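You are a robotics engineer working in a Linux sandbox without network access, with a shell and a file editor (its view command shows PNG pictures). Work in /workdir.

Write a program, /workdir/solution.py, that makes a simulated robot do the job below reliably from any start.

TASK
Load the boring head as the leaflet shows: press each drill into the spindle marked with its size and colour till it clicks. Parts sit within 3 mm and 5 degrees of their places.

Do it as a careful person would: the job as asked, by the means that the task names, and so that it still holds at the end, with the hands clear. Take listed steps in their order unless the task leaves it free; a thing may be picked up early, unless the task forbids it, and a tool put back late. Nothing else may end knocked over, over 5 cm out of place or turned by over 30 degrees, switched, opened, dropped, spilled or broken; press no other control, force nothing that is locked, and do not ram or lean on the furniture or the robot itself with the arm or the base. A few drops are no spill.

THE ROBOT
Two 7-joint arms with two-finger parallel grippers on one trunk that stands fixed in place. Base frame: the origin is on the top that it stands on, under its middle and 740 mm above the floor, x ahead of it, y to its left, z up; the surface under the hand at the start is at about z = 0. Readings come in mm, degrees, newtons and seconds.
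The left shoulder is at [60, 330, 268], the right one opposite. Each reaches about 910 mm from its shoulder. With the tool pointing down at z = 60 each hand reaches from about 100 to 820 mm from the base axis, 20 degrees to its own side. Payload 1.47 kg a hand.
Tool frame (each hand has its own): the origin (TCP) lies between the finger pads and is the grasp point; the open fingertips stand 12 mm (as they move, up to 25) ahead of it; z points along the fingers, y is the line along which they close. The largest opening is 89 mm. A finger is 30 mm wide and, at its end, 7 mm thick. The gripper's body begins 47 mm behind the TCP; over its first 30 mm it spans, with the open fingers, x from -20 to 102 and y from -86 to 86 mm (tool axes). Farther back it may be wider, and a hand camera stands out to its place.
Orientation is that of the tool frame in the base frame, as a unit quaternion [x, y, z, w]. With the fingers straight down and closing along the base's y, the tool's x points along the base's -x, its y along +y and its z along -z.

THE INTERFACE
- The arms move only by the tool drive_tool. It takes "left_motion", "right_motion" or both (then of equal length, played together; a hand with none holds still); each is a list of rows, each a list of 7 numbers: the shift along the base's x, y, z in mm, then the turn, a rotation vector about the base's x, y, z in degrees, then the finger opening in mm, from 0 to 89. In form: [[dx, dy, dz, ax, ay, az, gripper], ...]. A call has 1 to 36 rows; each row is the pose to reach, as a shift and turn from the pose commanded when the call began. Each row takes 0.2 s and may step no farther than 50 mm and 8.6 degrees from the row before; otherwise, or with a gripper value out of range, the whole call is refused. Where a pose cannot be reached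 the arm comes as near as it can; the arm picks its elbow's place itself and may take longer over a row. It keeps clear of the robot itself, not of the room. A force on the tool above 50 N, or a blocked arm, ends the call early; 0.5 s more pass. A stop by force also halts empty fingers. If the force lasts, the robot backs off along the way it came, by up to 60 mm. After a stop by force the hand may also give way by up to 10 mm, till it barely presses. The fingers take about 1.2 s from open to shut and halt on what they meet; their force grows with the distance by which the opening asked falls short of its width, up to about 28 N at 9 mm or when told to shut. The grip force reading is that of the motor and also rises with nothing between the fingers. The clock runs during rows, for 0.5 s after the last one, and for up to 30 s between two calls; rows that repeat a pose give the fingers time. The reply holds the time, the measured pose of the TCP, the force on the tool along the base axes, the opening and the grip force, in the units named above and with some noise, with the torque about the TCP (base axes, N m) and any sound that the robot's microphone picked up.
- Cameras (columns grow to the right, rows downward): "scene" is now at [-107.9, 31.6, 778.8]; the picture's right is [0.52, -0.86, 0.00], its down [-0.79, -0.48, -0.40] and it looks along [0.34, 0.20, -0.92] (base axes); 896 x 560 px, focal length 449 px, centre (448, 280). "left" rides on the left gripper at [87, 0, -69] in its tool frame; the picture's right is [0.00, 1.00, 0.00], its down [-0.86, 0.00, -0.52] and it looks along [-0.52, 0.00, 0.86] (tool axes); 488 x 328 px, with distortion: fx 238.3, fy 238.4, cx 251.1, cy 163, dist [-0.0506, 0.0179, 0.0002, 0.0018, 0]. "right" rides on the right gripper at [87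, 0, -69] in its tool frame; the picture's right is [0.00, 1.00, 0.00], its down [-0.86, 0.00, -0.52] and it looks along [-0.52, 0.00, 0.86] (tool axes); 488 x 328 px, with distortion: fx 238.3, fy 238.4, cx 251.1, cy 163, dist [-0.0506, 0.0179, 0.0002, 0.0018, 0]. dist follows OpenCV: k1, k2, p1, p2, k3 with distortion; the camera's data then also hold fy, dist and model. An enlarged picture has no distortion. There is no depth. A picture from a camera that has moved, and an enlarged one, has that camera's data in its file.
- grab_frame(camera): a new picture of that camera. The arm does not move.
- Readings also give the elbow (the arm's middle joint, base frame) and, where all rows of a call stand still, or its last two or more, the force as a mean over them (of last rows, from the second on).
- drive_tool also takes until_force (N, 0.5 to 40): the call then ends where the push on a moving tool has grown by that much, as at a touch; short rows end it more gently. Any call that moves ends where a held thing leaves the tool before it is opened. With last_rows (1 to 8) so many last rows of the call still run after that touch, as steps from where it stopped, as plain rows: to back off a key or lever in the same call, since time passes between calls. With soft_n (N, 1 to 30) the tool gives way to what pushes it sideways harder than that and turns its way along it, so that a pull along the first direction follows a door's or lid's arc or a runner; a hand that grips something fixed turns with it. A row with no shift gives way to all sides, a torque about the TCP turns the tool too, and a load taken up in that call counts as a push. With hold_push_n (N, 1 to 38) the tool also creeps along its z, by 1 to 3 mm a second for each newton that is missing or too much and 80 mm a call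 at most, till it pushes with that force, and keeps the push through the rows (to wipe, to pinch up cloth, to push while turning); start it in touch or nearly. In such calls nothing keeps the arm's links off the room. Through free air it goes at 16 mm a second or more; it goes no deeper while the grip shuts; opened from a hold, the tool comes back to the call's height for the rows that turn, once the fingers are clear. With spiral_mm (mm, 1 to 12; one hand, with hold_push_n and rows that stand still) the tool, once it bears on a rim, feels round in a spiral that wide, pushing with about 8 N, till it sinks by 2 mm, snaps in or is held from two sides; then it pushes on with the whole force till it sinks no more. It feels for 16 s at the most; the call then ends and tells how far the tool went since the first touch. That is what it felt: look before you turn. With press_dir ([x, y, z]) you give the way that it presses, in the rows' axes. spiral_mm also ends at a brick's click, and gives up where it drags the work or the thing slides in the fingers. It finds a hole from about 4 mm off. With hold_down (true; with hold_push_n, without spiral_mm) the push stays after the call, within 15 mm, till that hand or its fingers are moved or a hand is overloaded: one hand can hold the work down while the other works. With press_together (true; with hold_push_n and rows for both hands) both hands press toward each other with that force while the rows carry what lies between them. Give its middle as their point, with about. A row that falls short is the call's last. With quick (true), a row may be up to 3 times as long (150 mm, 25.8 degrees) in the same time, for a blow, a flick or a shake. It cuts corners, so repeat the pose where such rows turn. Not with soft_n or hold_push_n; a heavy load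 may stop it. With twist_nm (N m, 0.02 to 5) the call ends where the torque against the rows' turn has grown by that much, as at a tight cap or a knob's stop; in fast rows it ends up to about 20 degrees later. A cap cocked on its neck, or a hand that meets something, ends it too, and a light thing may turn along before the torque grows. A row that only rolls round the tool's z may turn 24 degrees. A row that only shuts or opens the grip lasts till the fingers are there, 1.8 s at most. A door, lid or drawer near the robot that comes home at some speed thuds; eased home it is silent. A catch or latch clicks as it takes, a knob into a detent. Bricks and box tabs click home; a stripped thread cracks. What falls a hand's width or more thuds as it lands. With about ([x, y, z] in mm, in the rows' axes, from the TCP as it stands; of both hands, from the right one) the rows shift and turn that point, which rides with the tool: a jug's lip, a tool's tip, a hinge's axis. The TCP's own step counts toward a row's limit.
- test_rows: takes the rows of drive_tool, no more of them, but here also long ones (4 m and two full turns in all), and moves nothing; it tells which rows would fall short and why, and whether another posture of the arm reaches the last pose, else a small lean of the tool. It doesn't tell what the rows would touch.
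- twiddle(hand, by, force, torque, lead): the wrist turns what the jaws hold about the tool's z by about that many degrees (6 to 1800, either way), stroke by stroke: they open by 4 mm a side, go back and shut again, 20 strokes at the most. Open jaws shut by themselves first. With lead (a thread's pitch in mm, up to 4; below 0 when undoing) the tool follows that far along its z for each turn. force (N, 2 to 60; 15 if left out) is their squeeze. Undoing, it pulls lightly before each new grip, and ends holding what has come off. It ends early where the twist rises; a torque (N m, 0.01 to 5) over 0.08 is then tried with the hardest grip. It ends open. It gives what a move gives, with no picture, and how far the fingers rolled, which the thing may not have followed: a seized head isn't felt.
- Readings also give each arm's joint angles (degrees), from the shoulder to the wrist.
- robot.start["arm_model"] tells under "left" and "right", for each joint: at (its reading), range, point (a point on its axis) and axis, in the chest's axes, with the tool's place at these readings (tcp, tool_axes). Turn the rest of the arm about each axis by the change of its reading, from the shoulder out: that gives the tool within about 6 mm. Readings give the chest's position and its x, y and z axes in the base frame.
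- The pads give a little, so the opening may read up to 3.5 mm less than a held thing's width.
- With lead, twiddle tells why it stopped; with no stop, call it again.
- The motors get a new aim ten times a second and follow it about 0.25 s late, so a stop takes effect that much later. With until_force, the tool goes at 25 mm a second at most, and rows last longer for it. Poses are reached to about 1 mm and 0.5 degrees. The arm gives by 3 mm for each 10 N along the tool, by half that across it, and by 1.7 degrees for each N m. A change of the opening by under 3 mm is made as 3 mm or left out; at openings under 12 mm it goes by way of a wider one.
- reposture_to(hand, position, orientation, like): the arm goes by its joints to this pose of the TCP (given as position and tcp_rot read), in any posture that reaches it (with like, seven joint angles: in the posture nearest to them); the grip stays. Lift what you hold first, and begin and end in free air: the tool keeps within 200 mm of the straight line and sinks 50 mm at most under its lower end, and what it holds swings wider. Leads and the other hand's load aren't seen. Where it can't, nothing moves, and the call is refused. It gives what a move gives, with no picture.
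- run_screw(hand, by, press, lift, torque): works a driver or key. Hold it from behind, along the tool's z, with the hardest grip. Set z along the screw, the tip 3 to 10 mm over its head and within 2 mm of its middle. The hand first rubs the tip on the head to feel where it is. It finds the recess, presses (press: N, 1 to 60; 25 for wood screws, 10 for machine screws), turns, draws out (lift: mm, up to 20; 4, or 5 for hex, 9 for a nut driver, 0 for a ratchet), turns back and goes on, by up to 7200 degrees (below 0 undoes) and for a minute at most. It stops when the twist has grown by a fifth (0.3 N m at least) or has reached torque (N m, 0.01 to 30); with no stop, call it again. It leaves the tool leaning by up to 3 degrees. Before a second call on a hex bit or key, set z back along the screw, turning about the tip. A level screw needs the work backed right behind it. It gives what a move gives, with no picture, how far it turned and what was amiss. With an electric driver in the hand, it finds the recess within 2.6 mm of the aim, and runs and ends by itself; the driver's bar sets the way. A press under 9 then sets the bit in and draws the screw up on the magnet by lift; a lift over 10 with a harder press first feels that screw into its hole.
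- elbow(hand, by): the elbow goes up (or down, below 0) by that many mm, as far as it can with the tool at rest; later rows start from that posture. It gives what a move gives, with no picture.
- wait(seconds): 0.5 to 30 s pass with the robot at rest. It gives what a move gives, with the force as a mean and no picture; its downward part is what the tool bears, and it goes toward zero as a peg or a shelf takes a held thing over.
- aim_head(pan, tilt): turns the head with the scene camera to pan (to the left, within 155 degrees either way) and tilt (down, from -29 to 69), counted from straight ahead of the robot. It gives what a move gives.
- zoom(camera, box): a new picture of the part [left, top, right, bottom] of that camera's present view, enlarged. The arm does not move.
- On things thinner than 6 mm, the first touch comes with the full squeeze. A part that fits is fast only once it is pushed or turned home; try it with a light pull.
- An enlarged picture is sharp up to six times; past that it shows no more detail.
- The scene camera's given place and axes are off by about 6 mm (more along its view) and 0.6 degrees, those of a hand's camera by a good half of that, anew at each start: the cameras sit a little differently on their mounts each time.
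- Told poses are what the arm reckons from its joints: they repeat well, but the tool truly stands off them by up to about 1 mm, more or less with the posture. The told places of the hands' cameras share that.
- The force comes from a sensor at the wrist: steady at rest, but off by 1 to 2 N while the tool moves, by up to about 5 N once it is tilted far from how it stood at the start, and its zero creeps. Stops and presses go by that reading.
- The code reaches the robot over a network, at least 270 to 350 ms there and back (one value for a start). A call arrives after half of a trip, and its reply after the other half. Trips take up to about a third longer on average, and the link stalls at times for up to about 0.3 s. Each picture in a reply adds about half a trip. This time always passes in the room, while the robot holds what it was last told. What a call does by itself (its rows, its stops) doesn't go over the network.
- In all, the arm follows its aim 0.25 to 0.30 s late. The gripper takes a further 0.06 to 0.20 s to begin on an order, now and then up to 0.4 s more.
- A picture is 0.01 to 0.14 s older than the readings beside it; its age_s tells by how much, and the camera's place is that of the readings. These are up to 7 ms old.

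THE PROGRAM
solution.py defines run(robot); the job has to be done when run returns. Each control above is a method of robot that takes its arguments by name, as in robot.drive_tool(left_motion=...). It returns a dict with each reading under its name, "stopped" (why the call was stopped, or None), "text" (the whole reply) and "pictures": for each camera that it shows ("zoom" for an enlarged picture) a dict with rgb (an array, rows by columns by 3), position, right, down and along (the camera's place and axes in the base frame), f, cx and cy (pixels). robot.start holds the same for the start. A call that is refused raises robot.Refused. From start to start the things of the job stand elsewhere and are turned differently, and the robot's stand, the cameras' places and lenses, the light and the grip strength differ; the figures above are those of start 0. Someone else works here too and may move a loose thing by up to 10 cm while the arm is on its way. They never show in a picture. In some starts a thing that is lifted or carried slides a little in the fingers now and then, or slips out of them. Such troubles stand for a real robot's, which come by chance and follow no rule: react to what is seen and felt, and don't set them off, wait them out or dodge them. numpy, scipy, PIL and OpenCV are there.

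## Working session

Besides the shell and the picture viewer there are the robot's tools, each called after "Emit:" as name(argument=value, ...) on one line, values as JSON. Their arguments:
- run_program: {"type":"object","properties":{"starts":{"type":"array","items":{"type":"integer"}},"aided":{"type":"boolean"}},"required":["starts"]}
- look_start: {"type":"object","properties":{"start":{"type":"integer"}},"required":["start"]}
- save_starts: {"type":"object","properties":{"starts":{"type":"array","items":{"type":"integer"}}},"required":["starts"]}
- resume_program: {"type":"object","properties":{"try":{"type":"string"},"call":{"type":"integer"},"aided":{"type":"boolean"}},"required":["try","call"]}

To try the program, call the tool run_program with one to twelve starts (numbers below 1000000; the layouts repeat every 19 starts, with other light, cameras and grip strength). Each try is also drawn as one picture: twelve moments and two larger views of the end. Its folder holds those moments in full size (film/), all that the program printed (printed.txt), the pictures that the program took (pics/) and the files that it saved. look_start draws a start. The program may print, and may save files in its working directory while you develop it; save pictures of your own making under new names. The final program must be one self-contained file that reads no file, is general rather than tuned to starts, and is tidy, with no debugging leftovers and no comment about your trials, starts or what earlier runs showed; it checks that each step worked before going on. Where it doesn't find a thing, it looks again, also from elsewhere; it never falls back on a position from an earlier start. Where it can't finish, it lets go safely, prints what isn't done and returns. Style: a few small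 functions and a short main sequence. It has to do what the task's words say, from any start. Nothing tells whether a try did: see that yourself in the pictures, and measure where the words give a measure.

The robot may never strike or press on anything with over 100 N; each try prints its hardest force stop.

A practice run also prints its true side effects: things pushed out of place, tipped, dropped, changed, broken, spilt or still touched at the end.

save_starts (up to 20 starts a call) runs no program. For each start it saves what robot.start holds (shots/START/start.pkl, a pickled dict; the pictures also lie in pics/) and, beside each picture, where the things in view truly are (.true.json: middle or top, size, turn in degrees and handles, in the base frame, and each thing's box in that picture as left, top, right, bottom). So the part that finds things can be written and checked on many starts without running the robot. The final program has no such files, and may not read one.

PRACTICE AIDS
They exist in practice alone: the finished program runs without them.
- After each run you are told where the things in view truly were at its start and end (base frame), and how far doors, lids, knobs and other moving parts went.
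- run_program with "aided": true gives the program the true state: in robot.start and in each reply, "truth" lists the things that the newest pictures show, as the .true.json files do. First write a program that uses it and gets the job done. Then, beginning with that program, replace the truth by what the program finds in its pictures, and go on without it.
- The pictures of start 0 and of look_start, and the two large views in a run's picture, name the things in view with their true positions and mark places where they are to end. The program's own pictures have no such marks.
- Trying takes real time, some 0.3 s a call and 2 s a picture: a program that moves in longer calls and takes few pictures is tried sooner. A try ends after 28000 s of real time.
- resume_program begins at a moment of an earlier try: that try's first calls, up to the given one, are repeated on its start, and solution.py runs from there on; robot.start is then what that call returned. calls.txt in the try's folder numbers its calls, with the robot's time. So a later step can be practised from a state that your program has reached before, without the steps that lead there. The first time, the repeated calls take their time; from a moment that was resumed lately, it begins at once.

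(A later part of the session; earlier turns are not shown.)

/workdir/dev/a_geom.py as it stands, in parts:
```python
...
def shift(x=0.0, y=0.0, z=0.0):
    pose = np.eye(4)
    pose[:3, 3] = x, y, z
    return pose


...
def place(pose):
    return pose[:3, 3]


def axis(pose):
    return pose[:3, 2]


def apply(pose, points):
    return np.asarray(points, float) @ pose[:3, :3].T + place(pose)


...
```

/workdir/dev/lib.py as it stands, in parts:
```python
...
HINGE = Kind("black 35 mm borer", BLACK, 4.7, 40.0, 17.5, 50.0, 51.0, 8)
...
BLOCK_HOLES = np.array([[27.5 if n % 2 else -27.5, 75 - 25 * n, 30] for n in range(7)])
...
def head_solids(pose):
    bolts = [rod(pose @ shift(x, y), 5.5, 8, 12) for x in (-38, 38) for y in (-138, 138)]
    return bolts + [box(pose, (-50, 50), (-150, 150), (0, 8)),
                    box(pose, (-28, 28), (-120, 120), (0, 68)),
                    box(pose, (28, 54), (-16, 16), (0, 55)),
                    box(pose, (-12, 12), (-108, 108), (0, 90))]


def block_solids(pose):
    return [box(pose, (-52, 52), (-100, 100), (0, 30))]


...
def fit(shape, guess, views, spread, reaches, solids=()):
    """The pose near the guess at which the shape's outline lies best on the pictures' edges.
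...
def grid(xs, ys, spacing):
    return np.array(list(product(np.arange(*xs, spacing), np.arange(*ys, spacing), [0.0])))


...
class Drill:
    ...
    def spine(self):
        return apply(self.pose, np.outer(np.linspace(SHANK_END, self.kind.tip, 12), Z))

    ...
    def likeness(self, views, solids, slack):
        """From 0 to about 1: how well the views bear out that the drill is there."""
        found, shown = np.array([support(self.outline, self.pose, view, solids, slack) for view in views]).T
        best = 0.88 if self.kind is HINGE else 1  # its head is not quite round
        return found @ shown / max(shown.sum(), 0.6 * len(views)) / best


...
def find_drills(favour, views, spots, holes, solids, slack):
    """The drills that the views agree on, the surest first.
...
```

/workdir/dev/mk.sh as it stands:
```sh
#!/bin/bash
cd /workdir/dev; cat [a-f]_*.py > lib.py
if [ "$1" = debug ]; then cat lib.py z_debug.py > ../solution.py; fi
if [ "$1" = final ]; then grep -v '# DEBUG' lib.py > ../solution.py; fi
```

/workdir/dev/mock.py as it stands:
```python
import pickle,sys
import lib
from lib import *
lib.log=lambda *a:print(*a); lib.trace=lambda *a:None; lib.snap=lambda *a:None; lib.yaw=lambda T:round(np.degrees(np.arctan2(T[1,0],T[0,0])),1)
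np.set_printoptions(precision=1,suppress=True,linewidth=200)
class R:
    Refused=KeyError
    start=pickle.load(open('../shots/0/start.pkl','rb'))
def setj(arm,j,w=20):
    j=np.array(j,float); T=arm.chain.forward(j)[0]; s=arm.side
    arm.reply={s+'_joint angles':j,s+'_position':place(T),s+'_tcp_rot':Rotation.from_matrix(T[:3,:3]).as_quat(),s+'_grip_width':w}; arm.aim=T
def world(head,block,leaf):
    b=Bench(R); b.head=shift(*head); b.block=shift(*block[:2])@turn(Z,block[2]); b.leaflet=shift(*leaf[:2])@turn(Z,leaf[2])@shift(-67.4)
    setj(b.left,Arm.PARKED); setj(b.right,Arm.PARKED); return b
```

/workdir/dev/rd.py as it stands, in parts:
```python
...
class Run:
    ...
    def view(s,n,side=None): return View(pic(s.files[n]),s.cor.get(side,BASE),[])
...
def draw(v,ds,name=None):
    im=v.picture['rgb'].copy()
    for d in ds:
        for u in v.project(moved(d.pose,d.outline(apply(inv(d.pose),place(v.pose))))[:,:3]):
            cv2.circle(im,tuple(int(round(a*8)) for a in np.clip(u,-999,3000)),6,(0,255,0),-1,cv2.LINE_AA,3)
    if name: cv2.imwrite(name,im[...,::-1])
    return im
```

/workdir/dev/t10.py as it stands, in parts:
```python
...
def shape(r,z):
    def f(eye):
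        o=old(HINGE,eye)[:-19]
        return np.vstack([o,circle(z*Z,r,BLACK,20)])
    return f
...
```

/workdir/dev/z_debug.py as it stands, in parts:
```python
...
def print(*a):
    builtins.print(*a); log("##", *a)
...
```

Emit:
run_program(starts=[190,191,192,193,194,195,196,197,198,199,200,201], aided=false)

```text
start 190: the program ran to its end; ended at 738 s after 335 calls; force stops 0; side effects: none; picture: runs/028_start190/film.png
truly, at the start (base frame, mm): thick drill middle [198.0, 16.0, 55.0], turned -89.0 degrees; thin drill middle [346.0, 58.0, 10.0], turned -125.0 degrees; thin drill middle [171.0, -115.0, 10.0], turned -79.0 degrees; thin drill middle [331.0, -63.0, 10.0], turned 4.0 degrees; thick drill middle [253.0, 42.0, 55.0], turned -89.0 degrees; cam borer middle [305.0, 119.0, 10.0], turned 76.0 degrees; hinge borer middle [107.0, -73.0, 13.0], turned 14.0 degrees; boring head leaflet middle [513.0, 134.0, 133.0], turned -93.0 degrees; drill block middle [226.0, -9.0, 15.0], turned -89.0 degrees; torch middle [490.0, -280.0, 22.0], turned -110.0 degrees; chuck box middle [610.0, -210.0, 25.0], turned -86.0 degrees
truly, at the end (base frame, mm): thick drill middle [220.0, 258.0, 114.0], turned -59.0 degrees; thin drill middle [220.0, 354.0, 106.0], turned 0.0 degrees; thin drill middle [220.0, 322.0, 106.0], turned -15.0 degrees; thin drill middle [220.0, 290.0, 106.0], turned 1.0 degrees; thick drill middle [220.0, 386.0, 114.0], turned -59.0 degrees; cam borer middle [220.0, 226.0, 109.0], turned 12.0 degrees; hinge borer middle [220.0, 194.0, 111.0], turned -89.0 degrees; torch middle [490.0, -280.0, 22.0], turned -110.0 degrees; folding rule middle [450.0, 670.0, 17.0], turned -78.0 degrees; boring head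 leaflet middle [513.0, 134.0, 133.0], turned -93.0 degrees
All seven drills are home.

start 191: the program ran to its end; ended at 1159 s after 494 calls; force stops 0; side effects: none; picture: runs/028_start191/film.png
truly, at the start (base frame, mm): thick drill middle [211.0, -96.0, 55.0], turned -76.0 degrees; thin drill middle [340.0, -195.0, 10.0], turned -145.0 degrees; thin drill middle [188.0, 40.0, 18.0], turned 3.0 degrees; thin drill middle [217.0, -250.0, 10.0], turned -9.0 degrees; thick drill middle [258.0, -59.0, 55.0], turned -76.0 degrees; cam borer middle [121.0, 4.0, 10.0], turned 95.0 degrees; hinge borer middle [147.0, -150.0, 13.0], turned 95.0 degrees; boring head leaflet middle [547.0, 121.0, 133.0], turned -88.0 degrees; torch middle [490.0, -380.0, 22.0], turned -110.0 degrees; drill block middle [244.0, -114.0, 15.0], turned -76.0 degrees; chuck box middle [610.0, -310.0, 25.0], turned -86.0 degrees; collet box middle [610.0, -460.0, 20.0], turned -97.0 degrees; stop pin box middle [610.0, 430.0, 23.0], turned -95.0 degrees
truly, at the end (base frame, mm): thick drill middle [220.0, 286.0, 114.0], turned -46.0 degrees; thin drill middle [220.0, 190.0, 106.0], turned 13.0 degrees; thin drill middle [220.0, 221.0, 106.0], turned -12.0 degrees; thin drill middle [220.0, 254.0, 106.0], turned -74.0 degrees; thick drill middle [220.0, 158.0, 114.0], turned -12.0 degrees; cam borer middle [220.0, 126.0, 109.0], turned -11.0 degrees; hinge borer middle [221.0, 93.0, 111.0], turned -88.0 degrees; torch middle [490.0, -380.0, 22.0], turned -110.0 degrees; folding rule middle [450.0, 570.0, 17.0], turned -78.0 degrees; stop pin box middle [610.0, 430.0, 23.0], turned -95.0 degrees; collet box middle [610.0, -460.0, 20.0], turned -97.0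 degrees
Spindle 1: the black 8 mm drill slipped out of the left hand.
Spindle 2: the right hand got no proper hold of the red 5 mm drill.
All seven drills are home.

start 192: the program ran to its end; ended at 1101 s after 453 calls; force stops 0; side effects: none; picture: runs/028_start192/film.png
truly, at the start (base frame, mm): thick drill middle [192.0, 25.0, 55.0], turned -90.0 degrees; thin drill middle [286.0, 57.0, 10.0], turned 105.0 degrees; thin drill middle [152.0, 144.0, 10.0], turned -176.0 degrees; thin drill middle [131.0, -18.0, 10.0], turned -175.0 degrees; thick drill middle [247.0, 50.0, 55.0], turned -90.0 degrees; cam borer middle [321.0, -82.0, 10.0], turned -65.0 degrees; hinge borer middle [127.0, 43.0, 13.0], turned -175.0 degrees; folding rule middle [450.0, 670.0, 17.0], turned -78.0 degrees; drill block middle [220.0, 0.0, 15.0], turned -90.0 degrees; boring head leaflet middle [448.0, 230.0, 133.0], turned -99.0 degrees; stop pin box middle [610.0, 530.0, 23.0], turned -95.0 degrees; steel parts dish middle [580.0, 710.0, 21.0], turned -90.0 degrees
truly, at the end (base frame, mm): thick drill middle [220.0, 258.0, 114.0], turned -60.0 degrees; thin drill middle [220.0, 354.0, 106.0], turned -56.0 degrees; thin drill middle [220.0, 322.0, 106.0], turned -67.0 degrees; thin drill middle [220.0, 290.0, 106.0], turned -153.0 degrees; thick drill middle [220.0, 386.0, 114.0], turned -60.0 degrees; cam borer middle [220.0, 226.0, 109.0], turned -25.0 degrees; hinge borer middle [220.0, 194.0, 111.0], turned -90.0 degrees; boring head leaflet middle [448.0, 230.0, 133.0], turned -99.0 degrees; torch middle [490.0, -280.0, 22.0], turned -110.0 degrees; folding rule middle [450.0, 670.0, 17.0], turned -78.0 degrees
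Spindle 2: the red 5 mm drill slipped out of the right hand.
Spindle 4: the red 5 mm drill is not where it was expected.
Spindle 3: the right hand got no proper hold of the black 5 mm drill.
All seven drills are home.

start 193: the program ran to its end; ended at 852 s after 383 calls; force stops 0; side effects: none; picture: runs/028_start193/film.png
truly, at the start (base frame, mm): thick drill middle [248.0, 65.0, 55.0], turned -93.0 degrees; thin drill middle [155.0, 31.0, 10.0], turned -19.0 degrees; thin drill middle [324.0, -88.0, 10.0], turned 148.0 degrees; thin drill middle [298.0, 195.0, 18.0], turned -180.0 degrees; thick drill middle [304.0, 88.0, 55.0], turned -93.0 degrees; cam borer middle [396.0, 112.0, 10.0], turned -40.0 degrees; hinge borer middle [196.0, -74.0, 13.0], turned 1.0 degrees; boring head leaflet middle [589.0, 297.0, 133.0], turned -85.0 degrees; drill block middle [274.0, 39.0, 15.0], turned -93.0 degrees
truly, at the end (base frame, mm): thick drill middle [270.0, 308.0, 114.0], turned -93.0 degrees; thin drill middle [270.0, 404.0, 106.0], turned 0.0 degrees; thin drill middle [270.0, 372.0, 106.0], turned 13.0 degrees; thin drill middle [270.0, 340.0, 106.0], turned -14.0 degrees; thick drill middle [270.0, 436.0, 114.0], turned -95.0 degrees; cam borer middle [270.0, 276.0, 109.0], turned 12.0 degrees; hinge borer middle [270.0, 243.0, 111.0], turned -90.0 degrees; boring head leaflet middle [589.0, 297.0, 133.0], turned -85.0 degrees; small roller middle [320.0, -730.0, 24.0], turned -90.0 degrees; torch middle [540.0, -230.0, 22.0], turned -110.0 degrees; paint brush middle [510.0, -650.0, 8.0], turned -98.0 degrees
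All seven drills are home.

start 194: the program ran to its end; ended at 848 s after 383 calls; force stops 0; side effects: none; picture: runs/028_start194/film.png
truly, at the start (base frame, mm): thick drill middle [204.0, -37.0, 55.0], turned -95.0 degrees; thin drill middle [301.0, -21.0, 10.0], turned 92.0 degrees; thin drill middle [416.0, 64.0, 10.0], turned 167.0 degrees; thin drill middle [345.0, 67.0, 10.0], turned -180.0 degrees; thick drill middle [261.0, -17.0, 55.0], turned -95.0 degrees; cam borer middle [265.0, 101.0, 12.0], turned -119.0 degrees; hinge borer middle [148.0, -180.0, 13.0], turned 70.0 degrees; drill block middle [230.0, -64.0, 15.0], turned -95.0 degrees; boring head leaflet middle [626.0, 110.0, 133.0], turned -96.0 degrees; torch middle [590.0, -330.0, 22.0], turned -110.0 degrees
truly, at the end (base frame, mm): thick drill middle [320.0, 208.0, 114.0], turned -96.0 degrees; thin drill middle [320.0, 240.0, 106.0], turned 9.0 degrees; thin drill middle [320.0, 272.0, 106.0], turned 0.0 degrees; thin drill middle [320.0, 304.0, 106.0], turned -11.0 degrees; thick drill middle [320.0, 336.0, 114.0], turned -64.0 degrees; cam borer middle [320.0, 176.0, 109.0], turned 54.0 degrees; hinge borer middle [320.0, 144.0, 111.0], turned -90.0 degrees; torch middle [590.0, -330.0, 22.0], turned -110.0 degrees; folding rule middle [550.0, 620.0, 17.0], turned -78.0 degrees
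All seven drills are home.

start 195: the program ran to its end; ended at 1337 s after 516 calls; force stops 0; side effects: none; picture: runs/028_start195/film.png
truly, at the start (base frame, mm): thick drill middle [242.0, -75.0, 55.0], turned -90.0 degrees; thin drill middle [154.0, -80.0, 10.0], turned 70.0 degrees; thin drill middle [309.0, -246.0, 10.0], turned 125.0 degrees; thin drill middle [198.0, -117.0, 10.0], turned -109.0 degrees; thick drill middle [297.0, -50.0, 55.0], turned -90.0 degrees; cam borer middle [166.0, -19.0, 10.0], turned -150.0 degrees; hinge borer middle [282.0, 47.0, 21.0], turned 89.0 degrees; boring head leaflet middle [510.0, 21.0, 133.0], turned -100.0 degrees; drill block middle [270.0, -100.0, 15.0], turned -90.0 degrees; torch middle [540.0, -380.0, 22.0], turned -110.0 degrees
truly, at the end (base frame, mm): thick drill middle [270.0, 286.0, 114.0], turned -100.0 degrees; thin drill middle [270.0, 190.0, 106.0], turned -12.0 degrees; thin drill middle [270.0, 222.0, 106.0], turned 13.0 degrees; thin drill middle [270.0, 254.0, 106.0], turned -12.0 degrees; thick drill middle [270.0, 158.0, 114.0], turned -90.0 degrees; cam borer middle [270.0, 126.0, 109.0], turned -11.0 degrees; hinge borer middle [293.0, 55.0, 18.0], turned 91.0 degrees; torch middle [540.0, -380.0, 22.0], turned -110.0 degrees; folding rule middle [500.0, 570.0, 17.0], turned -78.0 degrees
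Spindle 7: the black 35 mm borer slipped out of the right hand.
Spindle 7: the black 35 mm borer is not where it was expected.
Spindle 7: the black 35 mm borer is not where it was expected.
Spindle 7: the black 35 mm borer is not where it was expected.
Spindle 7: the black 35 mm borer is not where it was expected.
Spindle 7: the black 35 mm borer is not where it was expected.
Spindle 7: the black 35 mm borer is not where it was expected.
Spindle 7: the black 35 mm borer is not where it was expected.
Spindle 7: the black 35 mm borer is not where it was expected.
Spindle 7: the right hand was stopped on its way.
Not done: the black 35 mm borer is not home in spindle 7.

start 196: the program ran to its end; ended at 864 s after 377 calls; force stops 0; side effects: none; picture: runs/028_start196/film.png
truly, at the start (base frame, mm): thick drill middle [221.0, -141.0, 55.0], turned -88.0 degrees; thin drill middle [225.0, -328.0, 10.0], turned -48.0 degrees; thin drill middle [131.0, -27.0, 10.0], turned -123.0 degrees; thin drill middle [252.0, 6.0, 18.0], turned -15.0 degrees; thick drill middle [275.0, -114.0, 55.0], turned -88.0 degrees; cam borer middle [336.0, -176.0, 10.0], turned 18.0 degrees; hinge borer middle [285.0, -280.0, 13.0], turned 104.0 degrees; boring head leaflet middle [533.0, 94.0, 133.0], turned -88.0 degrees; torch middle [490.0, -430.0, 22.0], turned -110.0 degrees; chuck box middle [610.0, -360.0, 25.0], turned -86.0 degrees; collet box middle [610.0, -510.0, 20.0], turned -97.0 degrees; drill block middle [249.0, -165.0, 15.0], turned -88.0 degrees
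truly, at the end (base frame, mm): thick drill middle [220.0, 107.0, 114.0], turned -86.0 degrees; thin drill middle [220.0, 204.0, 106.0], turned -14.0 degrees; thin drill middle [220.0, 172.0, 106.0], turned -11.0 degrees; thin drill middle [220.0, 140.0, 106.0], turned -1.0 degrees; thick drill middle [220.0, 236.0, 114.0], turned -57.0 degrees; cam borer middle [220.0, 76.0, 109.0], turned -11.0 degrees; hinge borer middle [220.0, 44.0, 111.0], turned -110.0 degrees; folding rule middle [450.0, 520.0, 17.0], turned -78.0 degrees; torch middle [490.0, -430.0, 22.0], turned -110.0 degrees; drill block middle [249.0, -165.0, 15.0], turned -88.0 degrees; steel parts dish middle [580.0, 560.0, 21.0], turned -90.0 degrees; stop pin box middle [610.0, 380.0, 23.0], turned -95.0 degrees; chuck box middle [610.0, -360.0, 25.0], turned -86.0 degrees
All seven drills are home.

start 197: the program ran to its end; ended at 797 s after 354 calls; force stops 0; side effects: none; picture: runs/028_start197/film.png
truly, at the start (base frame, mm): thick drill middle [192.0, 25.0, 55.0], turned -90.0 degrees; thin drill middle [315.0, 66.0, 10.0], turned -7.0 degrees; thin drill middle [106.0, 6.0, 10.0], turned -56.0 degrees; thin drill middle [104.0, -84.0, 10.0], turned -4.0 degrees; thick drill middle [247.0, 50.0, 55.0], turned -90.0 degrees; cam borer middle [297.0, -134.0, 10.0], turned -128.0 degrees; hinge borer middle [292.0, -14.0, 13.0], turned 14.0 degrees; boring head leaflet middle [503.0, 131.0, 133.0], turned -88.0 degrees; chuck box middle [610.0, -210.0, 25.0], turned -86.0 degrees; drill block middle [220.0, 0.0, 15.0], turned -90.0 degrees; torch middle [490.0, -280.0, 22.0], turned -110.0 degrees
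truly, at the end (base frame, mm): thick drill middle [220.0, 258.0, 114.0], turned -57.0 degrees; thin drill middle [220.0, 354.0, 106.0], turned -11.0 degrees; thin drill middle [220.0, 322.0, 106.0], turned -14.0 degrees; thin drill middle [220.0, 290.0, 106.0], turned -2.0 degrees; thick drill middle [220.0, 386.0, 114.0], turned -59.0 degrees; cam borer middle [220.0, 226.0, 109.0], turned -12.0 degrees; hinge borer middle [220.0, 194.0, 111.0], turned -90.0 degrees; torch middle [490.0, -280.0, 22.0], turned -110.0 degrees; folding rule middle [450.0, 670.0, 17.0], turned -78.0 degrees; boring head leaflet middle [503.0, 131.0, 133.0], turned -88.0 degrees
Spindle 7: the black 35 mm borer slipped out of the right hand.
All seven drills are home.

start 198: the program ran to its end; ended at 823 s after 376 calls; force stops 0; side effects: none; picture: runs/028_start198/film.png
truly, at the start (base frame, mm): thick drill middle [292.0, -125.0, 55.0], turned -90.0 degrees; thin drill middle [195.0, -188.0, 10.0], turned -175.0 degrees; thin drill middle [197.0, -80.0, 10.0], turned -35.0 degrees; thin drill middle [329.0, -35.0, 10.0], turned -97.0 degrees; thick drill middle [347.0, -100.0, 55.0], turned -90.0 degrees; cam borer middle [240.0, -138.0, 10.0], turned 133.0 degrees; hinge borer middle [392.0, -82.0, 13.0], turned 164.0 degrees; drill block middle [320.0, -150.0, 15.0], turned -90.0 degrees; boring head leaflet middle [581.0, -42.0, 133.0], turned -83.0 degrees; torch middle [590.0, -430.0, 22.0], turned -110.0 degrees
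truly, at the end (base frame, mm): thick drill middle [320.0, 108.0, 114.0], turned -90.0 degrees; thin drill middle [320.0, 140.0, 106.0], turned 12.0 degrees; thin drill middle [320.0, 172.0, 106.0], turned -7.0 degrees; thin drill middle [320.0, 204.0, 106.0], turned 165.0 degrees; thick drill middle [320.0, 236.0, 114.0], turned -90.0 degrees; cam borer middle [320.0, 76.0, 109.0], turned -25.0 degrees; hinge borer middle [320.0, 43.0, 111.0], turned -92.0 degrees; folding rule middle [550.0, 520.0, 17.0], turned -78.0 degrees; drill block middle [320.0, -150.0, 15.0], turned -90.0 degrees; torch middle [590.0, -430.0, 22.0], turned -110.0 degrees
All seven drills are home.

start 199: the program ran to its end; ended at 879 s after 393 calls; force stops 0; side effects: none; picture: runs/028_start199/film.png
truly, at the start (base frame, mm): thick drill middle [128.0, -65.0, 55.0], turned -81.0 degrees; thin drill middle [248.0, -35.0, 10.0], turned 46.0 degrees; thin drill middle [230.0, -81.0, 10.0], turned 88.0 degrees; thin drill middle [237.0, 14.0, 10.0], turned -40.0 degrees; thick drill middle [178.0, -32.0, 55.0], turned -81.0 degrees; cam borer middle [261.0, -122.0, 10.0], turned 113.0 degrees; hinge borer middle [131.0, 35.0, 13.0], turned -90.0 degrees; boring head leaflet middle [452.0, 106.0, 133.0], turned -101.0 degrees; torch middle [540.0, -380.0, 22.0], turned -110.0 degrees; chuck box middle [660.0, -310.0, 25.0], turned -86.0 degrees; stop pin box middle [660.0, 430.0, 23.0], turned -95.0 degrees; drill block middle [159.0, -86.0, 15.0], turned -81.0 degrees; folding rule middle [500.0, 570.0, 17.0], turned -78.0 degrees; collet box middle [660.0, -460.0, 20.0], turned -97.0 degrees
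truly, at the end (base frame, mm): thick drill middle [270.0, 158.0, 114.0], turned -80.0 degrees; thin drill middle [270.0, 254.0, 106.0], turned -34.0 degrees; thin drill middle [270.0, 222.0, 106.0], turned 1.0 degrees; thin drill middle [270.0, 190.0, 106.0], turned -56.0 degrees; thick drill middle [270.0, 286.0, 114.0], turned -80.0 degrees; cam borer middle [270.0, 126.0, 109.0], turned -10.0 degrees; hinge borer middle [270.0, 93.0, 111.0], turned -113.0 degrees; torch middle [540.0, -380.0, 22.0], turned -110.0 degrees; folding rule middle [500.0, 570.0, 17.0], turned -78.0 degrees; boring head leaflet middle [452.0, 106.0, 133.0], turned -101.0 degrees
All seven drills are home.

start 200: the program ran to its end; ended at 778 s after 354 calls; force stops 0; side effects: none; picture: runs/028_start200/film.png
truly, at the start (base frame, mm): thick drill middle [202.0, -84.0, 55.0], turned -80.0 degrees; thin drill middle [437.0, -69.0, 10.0], turned -32.0 degrees; thin drill middle [296.0, -87.0, 10.0], turned -76.0 degrees; thin drill middle [416.0, -243.0, 10.0], turned -126.0 degrees; thick drill middle [251.0, -49.0, 55.0], turned -80.0 degrees; cam borer middle [354.0, -303.0, 10.0], turned 45.0 degrees; hinge borer middle [169.0, -231.0, 13.0], turned -119.0 degrees; boring head leaflet middle [623.0, 27.0, 133.0], turned -87.0 degrees; drill block middle [233.0, -103.0, 15.0], turned -80.0 degrees; torch middle [590.0, -430.0, 22.0], turned -110.0 degrees
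truly, at the end (base frame, mm): thick drill middle [320.0, 108.0, 114.0], turned -78.0 degrees; thin drill middle [320.0, 140.0, 106.0], turned 0.0 degrees; thin drill middle [320.0, 172.0, 106.0], turned -82.0 degrees; thin drill middle [320.0, 204.0, 106.0], turned -5.0 degrees; thick drill middle [320.0, 236.0, 114.0], turned -79.0 degrees; cam borer middle [320.0, 76.0, 109.0], turned -12.0 degrees; hinge borer middle [320.0, 43.0, 111.0], turned -111.0 degrees; folding rule middle [550.0, 520.0, 17.0], turned -78.0 degrees; torch middle [590.0, -430.0, 22.0], turned -110.0 degrees
All seven drills are home.

start 201: the program ran to its end; ended at 1010 s after 437 calls; force stops 0; side effects: none; picture: runs/028_start201/film.png
truly, at the start (base frame, mm): thick drill middle [193.0, -25.0, 55.0], turned -90.0 degrees; thin drill middle [172.0, 68.0, 10.0], turned -67.0 degrees; thin drill middle [257.0, 65.0, 10.0], turned -109.0 degrees; thin drill middle [119.0, 13.0, 10.0], turned -54.0 degrees; thick drill middle [248.0, 0.0, 55.0], turned -90.0 degrees; cam borer middle [336.0, -40.0, 10.0], turned 164.0 degrees; hinge borer middle [309.0, -142.0, 13.0], turned -6.0 degrees; boring head leaflet middle [492.0, 131.0, 133.0], turned -96.0 degrees; drill block middle [220.0, -50.0, 15.0], turned -90.0 degrees; torch middle [490.0, -330.0, 22.0], turned -110.0 degrees; chuck box middle [610.0, -260.0, 25.0], turned -86.0 degrees; stop pin box middle [610.0, 480.0, 23.0], turned -95.0 degrees
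truly, at the end (base frame, mm): thick drill middle [220.0, 336.0, 114.0], turned -58.0 degrees; thin drill middle [220.0, 240.0, 106.0], turned -76.0 degrees; thin drill middle [220.0, 272.0, 106.0], turned -13.0 degrees; thin drill middle [220.0, 304.0, 106.0], turned 6.0 degrees; thick drill middle [220.0, 208.0, 114.0], turned -90.0 degrees; cam borer middle [220.0, 176.0, 109.0], turned 17.0 degrees; hinge borer middle [220.0, 144.0, 111.0], turned -90.0 degrees; torch middle [490.0, -330.0, 22.0], turned -110.0 degrees; folding rule middle [450.0, 620.0, 17.0], turned -78.0 degrees; boring head leaflet middle [492.0, 131.0, 133.0], turned -96.0 degrees; stop pin box middle [610.0, 480.0, 23.0], turned -95.0 degrees; collet box middle [610.0, -410.0, 20.0], turned -97.0 degrees
Spindle 6: the red 15 mm borer slipped out of the right hand.
Spindle 7: the black 35 mm borer slipped out of the right hand.
All seven drills are home.
```

View /workdir/runs/028_start195/film.png

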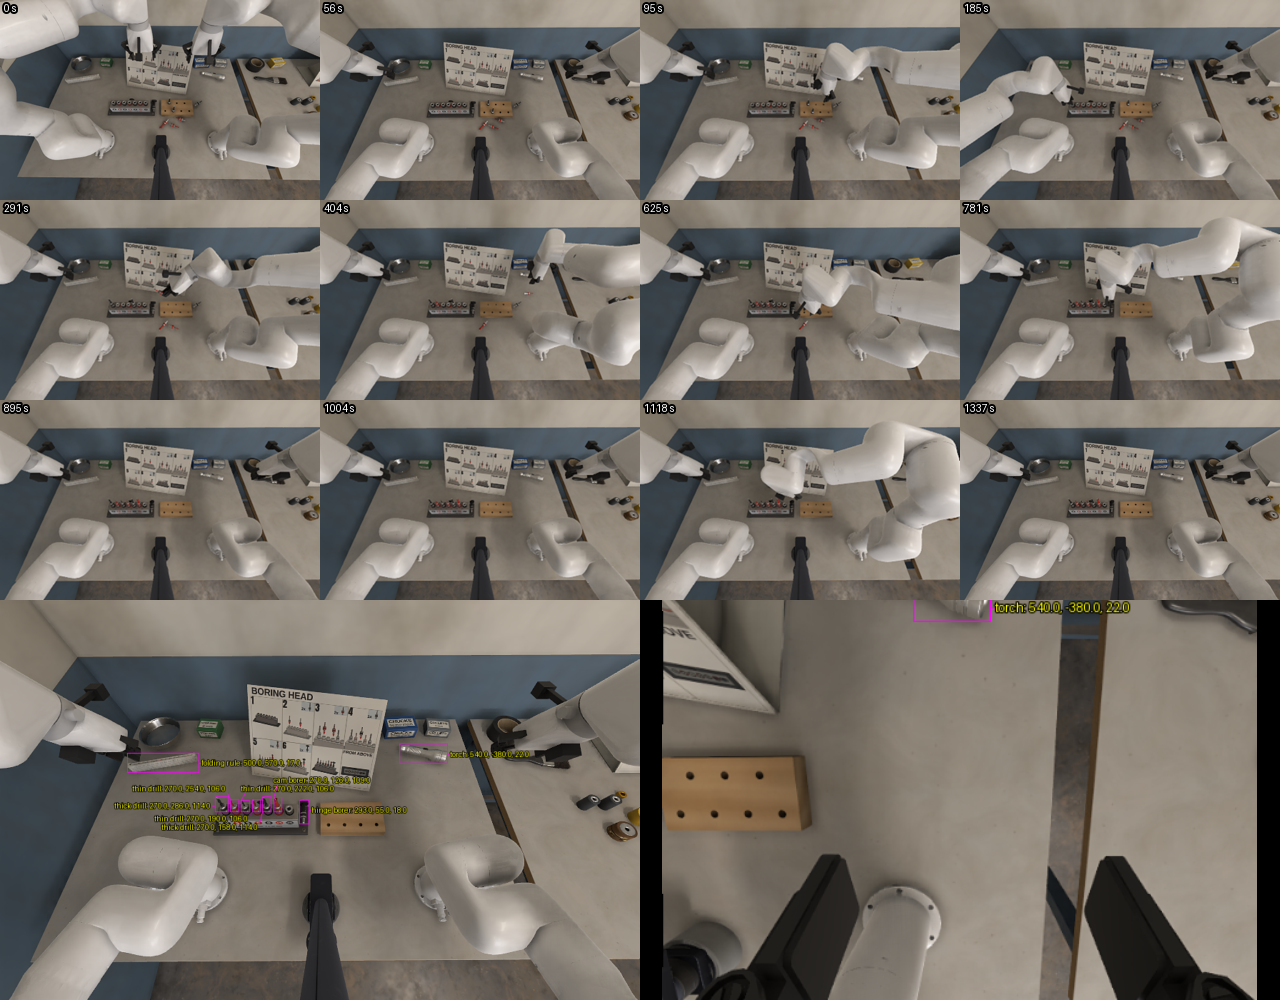

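```bash
cd /workdir/runs/028_start195 && ls; ls pics | tail -70 | grep png | tr '\n' ' '; sed -n 340,420p calls.txt | cut -c1-150; cat /workdir/dev/z_debug.py; cat /workdir/dev/rd.py
```

```text
calls.txt
film
film.png
pics
printed.txt
solution.py
479_scene.png 480_zoom.png 482_zoom.png 484_zoom.png 486_zoom.png 488_zoom.png 490_zoom.png 492_zoom.png 494_zoom.png 496_zoom.png 499_zoom.png 501_zoom.png 503_zoom.png 505_zoom.png 507_zoom.png 509_zoom.png 511_zoom.png 513_zoom.png 515_zoom.png 517_zoom.png 519_zoom.png 522_zoom.png 525_zoom.png 527_zoom.png 533_zoom.png 537_scene.png 538_zoom.png 541_zoom.png 543_zoom.png 549_zoom.png 553_scene.png 554_zoom.png 557_zoom.png 559_zoom.png 565_zoom.png 340 762.3 s drive_tool
341 762.6 s zoom
342 777.1 s drive_tool
343 779.2 s reposture_to
344 779.6 s test_rows
345 781.4 s drive_tool
346 785.5 s drive_tool
347 785.8 s zoom
348 788.4 s drive_tool
349 792.9 s reposture_to
350 794.2 s aim_head
351 794.6 s grab_frame
352 796.7 s zoom
353 810.3 s reposture_to
354 810.6 s zoom
355 816.3 s drive_tool
356 816.7 s zoom
357 831.5 s drive_tool
358 833.3 s reposture_to
359 833.6 s test_rows
360 835.7 s drive_tool
361 839.7 s drive_tool
362 840.1 s zoom
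363 842.8 s drive_tool
364 847.1 s reposture_to
365 848.5 s aim_head
366 848.8 s grab_frame
367 850.8 s zoom
368 863.3 s reposture_to
369 863.7 s zoom
370 868.5 s drive_tool
371 868.8 s zoom
372 876.8 s drive_tool
373 882.5 s reposture_to
374 882.8 s test_rows
375 884.3 s drive_tool
376 888.6 s drive_tool
377 889.0 s zoom
378 891.7 s drive_tool
379 895.2 s reposture_to
380 896.6 s aim_head
381 896.9 s grab_frame
382 899.0 s zoom
383 909.5 s drive_tool
384 913.9 s reposture_to
385 914.3 s zoom
386 920.0 s drive_tool
387 920.3 s zoom
388 935.9 s drive_tool
389 938.0 s reposture_to
390 938.3 s test_rows
391 940.2 s drive_tool
392 944.5 s drive_tool
393 944.8 s zoom
394 947.3 s drive_tool
395 951.8 s reposture_to
396 953.1 s aim_head
397 953.4 s grab_frame
398 955.2 s zoom
399 967.7 s reposture_to
400 968.0 s zoom
401 972.8 s drive_tool
402 973.1 s zoom
403 986.8 s drive_tool
404 988.8 s reposture_to
405 989.1 s test_rows
406 990.9 s drive_tool
407 995.2 s drive_tool
408 995.5 s zoom
409 998.2 s drive_tool
410 1002.5 s reposture_to
411 1003.8 s aim_head
412 1004.1 s grab_frame
413 1006.5 s zoom
414 1018.7 s reposture_to
415 1019.0 s zoom
416 1023.8 s drive_tool
417 1024.1 s zoom
418 1037.2 s drive_tool
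419 1039.2 s reposture_to
420 1039.7 s test_rows


import sys, builtins
np.set_printoptions(precision=1, suppress=True, linewidth=200, legacy='1.25')
_n = [0]
def yaw(T): return round(np.degrees(np.arctan2(T[1, 0], T[0, 0])), 1)
def log(*a):
    with open("log.txt", "a") as f: builtins.print(*a, file=f)
def print(*a):
    builtins.print(*a); log("##", *a)
def trace(arm, k):
    r = arm.reply
    extra = [l for l in r['text'].split('\n') if l and not l.startswith(('left_', 'right_', 'chest', 'head pan', 'time', 'stops so far')) and 'joints allow' not in l]
    if extra or r['stopped'] or k.get('off', 0) > 10 or k.get('err', 0) > 12:
        log("    t", r['time'], arm.side, place(arm.pose), 'F', r[arm.side + '_ft_force'], 'w', arm.width, {a: b for a, b in k.items() if 'motion' not in a}, 'STOP' if r['stopped'] else '', [e.split('; the commanded')[0][:200] for e in extra])
def snap(views, drill):
    ims = []
    for v in views:
        im = v.picture['rgb'].copy()
        for u in v.project(moved(drill.pose, drill.outline(apply(inv(drill.pose), place(v.pose))))[:, :3]):
            cv2.circle(im, tuple(int(round(a * 8)) for a in np.clip(u, -999, 3000)), 8, (0, 255, 0), -1, cv2.LINE_AA, 3)
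        _n[0] += 1; cv2.putText(im, str(_n[0]), (5, 20), 0, .7, (255, 255, 0), 2); cv2.imwrite(f"c{_n[0]:03d}.jpg", im[..., ::-1])
    log("    pic", _n[0])
from mock import *
import json,glob,os
def pic(f):
    d=json.load(open(f[:-4]+'.json')); d['rgb']=cv2.imread(f)[...,::-1].copy(); return d
class Run:
    def __init__(s,name):
        s.dir='/workdir/runs/'+name if name.endswith('/') else glob.glob(f'/workdir/runs/{name}*')[0]
        s.files={int(os.path.basename(f).split('_')[0]):f for f in glob.glob(s.dir+'/pics/*_zoom.png')}
        s.ns=sorted(s.files); s.cor={}
        s.t=dict(zip(s.ns,[float(l.split()[1]) for l in open(s.dir+'/calls.txt') if l[0].isdigit() and 'zoom' in l]))
        hs=[n for n in s.ns[:6] if cv2.imread(s.files[n]).shape[1]<600]
        for side,ns in (('left',hs[:2]),('right',hs[2:4])):
            a=Arm(R,side); vs=[View(pic(s.files[n]),BASE,[]) for n in ns]; pose=vs[0].pose@inv(a.mount)
            seen=fit(finger_outline,pose,vs,[4,4,4,.4,.4,.4],(9,5,3,1.5,.8,.4))
            s.cor[side]=inv(vs[0].pose)@pose@inv(seen)@vs[0].pose; s.mount=a.mount
    def view(s,n,side=None): return View(pic(s.files[n]),s.cor.get(side,BASE),[])
    def after(s,t,k=1): return [n for n in s.ns if s.t[n]>t][:k]
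def draw(v,ds,name=None):
    im=v.picture['rgb'].copy()
    for d in ds:
        for u in v.project(moved(d.pose,d.outline(apply(inv(d.pose),place(v.pose))))[:,:3]):
            cv2.circle(im,tuple(int(round(a*8)) for a in np.clip(u,-999,3000)),6,(0,255,0),-1,cv2.LINE_AA,3)
    if name: cv2.imwrite(name,im[...,::-1])
    return im
```

```bash
cd /workdir/dev && cat > t40.py <<'EOF'
from rd import *
r=Run('028_start195')
ns=[n for n in r.ns if r.t[n]>690]
print([(n,r.t[n],cv2.imread(r.files[n]).shape[1]) for n in ns])
ims=[]
for n in ns:
    im=cv2.imread(r.files[n])
    if im.shape[1]>600: continue
    im=cv2.resize(im,(488,328)); cv2.putText(im,f'{n} {r.t[n]:.0f}',(5,20),0,.7,(0,255,255),2); ims.append(im)
ims=ims[:12]
cv2.imwrite('/tmp/a.png',np.vstack([np.hstack(ims[i:i+3]) for i in range(0,12,3)]))
EOF
python t40.py; sed -n 300,342p ../runs/028_start195/calls.txt | tr '\n' ';'
```

```text
[(371, 721.5, 488), (383, 743.4, 896), (386, 757.5, 488), (388, 762.6, 488), (395, 785.8, 488), (400, 796.7, 896), (402, 810.6, 488), (404, 816.7, 488), (411, 840.1, 488), (416, 850.8, 896), (418, 863.7, 488), (420, 868.8, 488), (426, 889.0, 488), (432, 899.0, 896), (435, 914.3, 488), (437, 920.3, 488), (444, 944.8, 488), (449, 955.2, 896), (451, 968.0, 488), (453, 973.1, 488), (459, 995.5, 488), (465, 1006.5, 896), (467, 1019.0, 488), (469, 1024.1, 488), (475, 1046.2, 488), (480, 1057.2, 896), (482, 1070.9, 488), (484, 1076.0, 488), (486, 1081.4, 488), (488, 1086.5, 488), (490, 1091.8, 488), (492, 1096.9, 488), (494, 1103.6, 488), (496, 1108.7, 488), (499, 1118.6, 488), (501, 1124.5, 488), (503, 1129.9, 488), (505, 1135.0, 488), (507, 1140.3, 488), (509, 1145.4, 488), (511, 1151.2, 488), (513, 1157.1, 488), (515, 1164.6, 488), (517, 1170.6, 488), (519, 1174.9, 488), (522, 1180.1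, 488), (525, 1190.1, 488), (527, 1195.2, 488), (533, 1222.4, 488), (538, 1231.8, 896), (541, 1246.9, 488), (543, 1252.0, 488), (549, 1271.3, 488), (554, 1281.0, 896), (557, 1298.8, 488), (559, 1303.9, 488), (565, 1325.6, 488)]
300 672.1 s reposture_to;301 672.4 s test_rows;302 672.7 s zoom;303 677.4 s drive_tool;304 680.5 s drive_tool;305 683.9 s drive_tool;306 685.1 s drive_tool;307 686.4 s drive_tool;308 687.7 s drive_tool;309 689.0 s drive_tool;310 690.2 s drive_tool;311 691.5 s drive_tool;312 692.7 s drive_tool;313 694.0 s drive_tool;314 695.3 s drive_tool;315 696.6 s drive_tool;316 698.3 s drive_tool;317 700.2 s drive_tool;318 702.5 s drive_tool;319 709.5 s reposture_to;320 711.0 s drive_tool;321 714.5 s reposture_to;322 714.9 s test_rows;323 716.9 s drive_tool;324 721.2 s drive_tool;325 721.5 s zoom;326 726.1 s drive_tool;327 727.7 s drive_tool;328 729.8 s drive_tool;329 731.6 s drive_tool;330 733.6 s drive_tool;331 735.1 s drive_tool;332 737.4 s drive_tool;333 740.2 s reposture_to;334 741.5 s aim_head;335 741.8 s grab_frame;336 743.4 s zoom;337 753.6 s drive_tool;338 757.2 s reposture_to;339 757.5 s zoom;340 762.3 s drive_tool;341 762.6 s zoom;342 777.1 s drive_tool;
```

View /tmp/a.png

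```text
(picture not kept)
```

```bash
cd /workdir/dev && cat mock.py | head -40 && cat > t41.py <<'EOF'
from rd import *
r=Run('028_start195')
head=shift(270,190,0); block=shift(270,-100,0)
sol=head_solids(head)+block_solids(block)
holes=apply(block,BLOCK_HOLES)
ims=[]
for a,b,c in ((386,388,395),(402,404,411),(418,420,426),(435,437,444),(451,453,459),(467,469,475),(541,543,549),(557,559,565)):
    vs=[r.view(a,'right'),r.view(b,'right')]
    spots=grid((-150,150),(-150,150),2.5)+[293,55,0]
    ds=find_drills({HINGE:.16},vs,spots,holes,sol,.6)
    for d in ds[:1]:
        print(a,round(d.score,2),place(d.pose),d.spine().mean(0),(axis(d.pose)*57.3))
        v=r.view(c,'right')
        p=fit(d.outline,d.pose,[v],[0,2,2,4,0,0],(5,3,1.5,.7),sol); e=Drill(HINGE,p)
        print('   confirm',round(e.likeness([v],sol,.6),2),place(p),axis(p)*57.3)
        p=fit(d.outline,d.pose,[v],[0.5,2,2,4,3,0],(5,3,1.5,.7),sol); e2=Drill(HINGE,p)
        print('   free   ',round(e2.likeness([v],sol,.6),2),place(p),axis(p)*57.3)
        ims.append(np.hstack([draw(vs[0],[d]),draw(v,[e]),draw(v,[e2])]))
cv2.imwrite('/tmp/a.png',np.vstack(ims[:4])[...,::-1])
EOF
./mk.sh; python t41.py
```

```text
import pickle,sys
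import lib
from lib import *
lib.log=lambda *a:print(*a); lib.trace=lambda *a:None; lib.snap=lambda *a:None; lib.yaw=lambda T:round(np.degrees(np.arctan2(T[1,0],T[0,0])),1)
np.set_printoptions(precision=1,suppress=True,linewidth=200)
class R:
    Refused=KeyError
    start=pickle.load(open('../shots/0/start.pkl','rb'))
def setj(arm,j,w=20):
    j=np.array(j,float); T=arm.chain.forward(j)[0]; s=arm.side
    arm.reply={s+'_joint angles':j,s+'_position':place(T),s+'_tcp_rot':Rotation.from_matrix(T[:3,:3]).as_quat(),s+'_grip_width':w}; arm.aim=T
def world(head,block,leaf):
    b=Bench(R); b.head=shift(*head); b.block=shift(*block[:2])@turn(Z,block[2]); b.leaflet=shift(*leaf[:2])@turn(Z,leaf[2])@shift(-67.4)
    setj(b.left,Arm.PARKED); setj(b.right,Arm.PARKED); return b
386 0.71 [280.1  55.5  20.4] [268.8  57.3  21.4] [-56.4   8.8   5.3]
   confirm 0.5 [278.5  53.2  20.5] [-56.9   3.7   5.2]
   free    0.59 [280.   53.4  20.1] [-56.8   7.7  -1.3]
402 0.72 [280.   55.4  19.9] [268.7  57.2  21. ] [-56.4   8.8   5.2]
   confirm 0.57 [278.2  53.3  20. ] [-56.9   4.5   5.1]
   free    0.65 [277.7  53.   20.4] [-56.5   2.    9.5]
418 0.73 [293.9  56.9  17.3] [282.7  57.5  19.8] [-55.9   3.3  12.1]
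   confirm 0.38 [289.8  58.1  18.2] [-55.9   2.8  12.1]
   free    0.38 [289.8  58.1  18.1] [-55.9   2.9  12.2]
435 0.68 [279.8  55.4  20. ] [268.5  57.1  21.1] [-56.4   8.6   5.5]
   confirm 0.51 [277.8  51.6  20.1] [-57.   -0.7   5.4]
   free    0.62 [280.1  53.4  18.8] [-56.9   6.3  -3.4]
451 0.69 [280.   55.6  19.3] [268.6  57.4  20. ] [-56.5   8.6   3.7]
   confirm 0.44 [279.7  53.2  19.3] [-56.8   6.4   3.7]
   free    0.61 [280.6  54.3  18.2] [-56.9   5.7  -2.8]
467 0.7 [293.7  56.8  16.8] [282.5  57.5  19.2] [-56.    3.1  11.6]
   confirm 0.23 [292.9  56.5  17. ] [-55.8   5.5  11.6]
   free    0.22 [293.6  56.3  16.9] [-56.2   7.2   8.8]
541 0.7 [280.2  55.3  20.4] [268.8  57.1  21.4] [-56.4   8.7   4.9]
   confirm 0.42 [277.3  55.7  20.6] [-56.2  10.    4.9]
   free    0.37 [278.8  55.8  20.8] [-56.4   9.8   2.4]
557 0.71 [280.2  55.4  20.4] [268.8  57.2  21.3] [-56.5   8.7   4.2]
   confirm 0.68 [278.3  52.3  20.6] [-57.1   0.8   4.2]
   free    0.71 [280.2  53.   19.8] [-56.7   6.9  -4.1]
```

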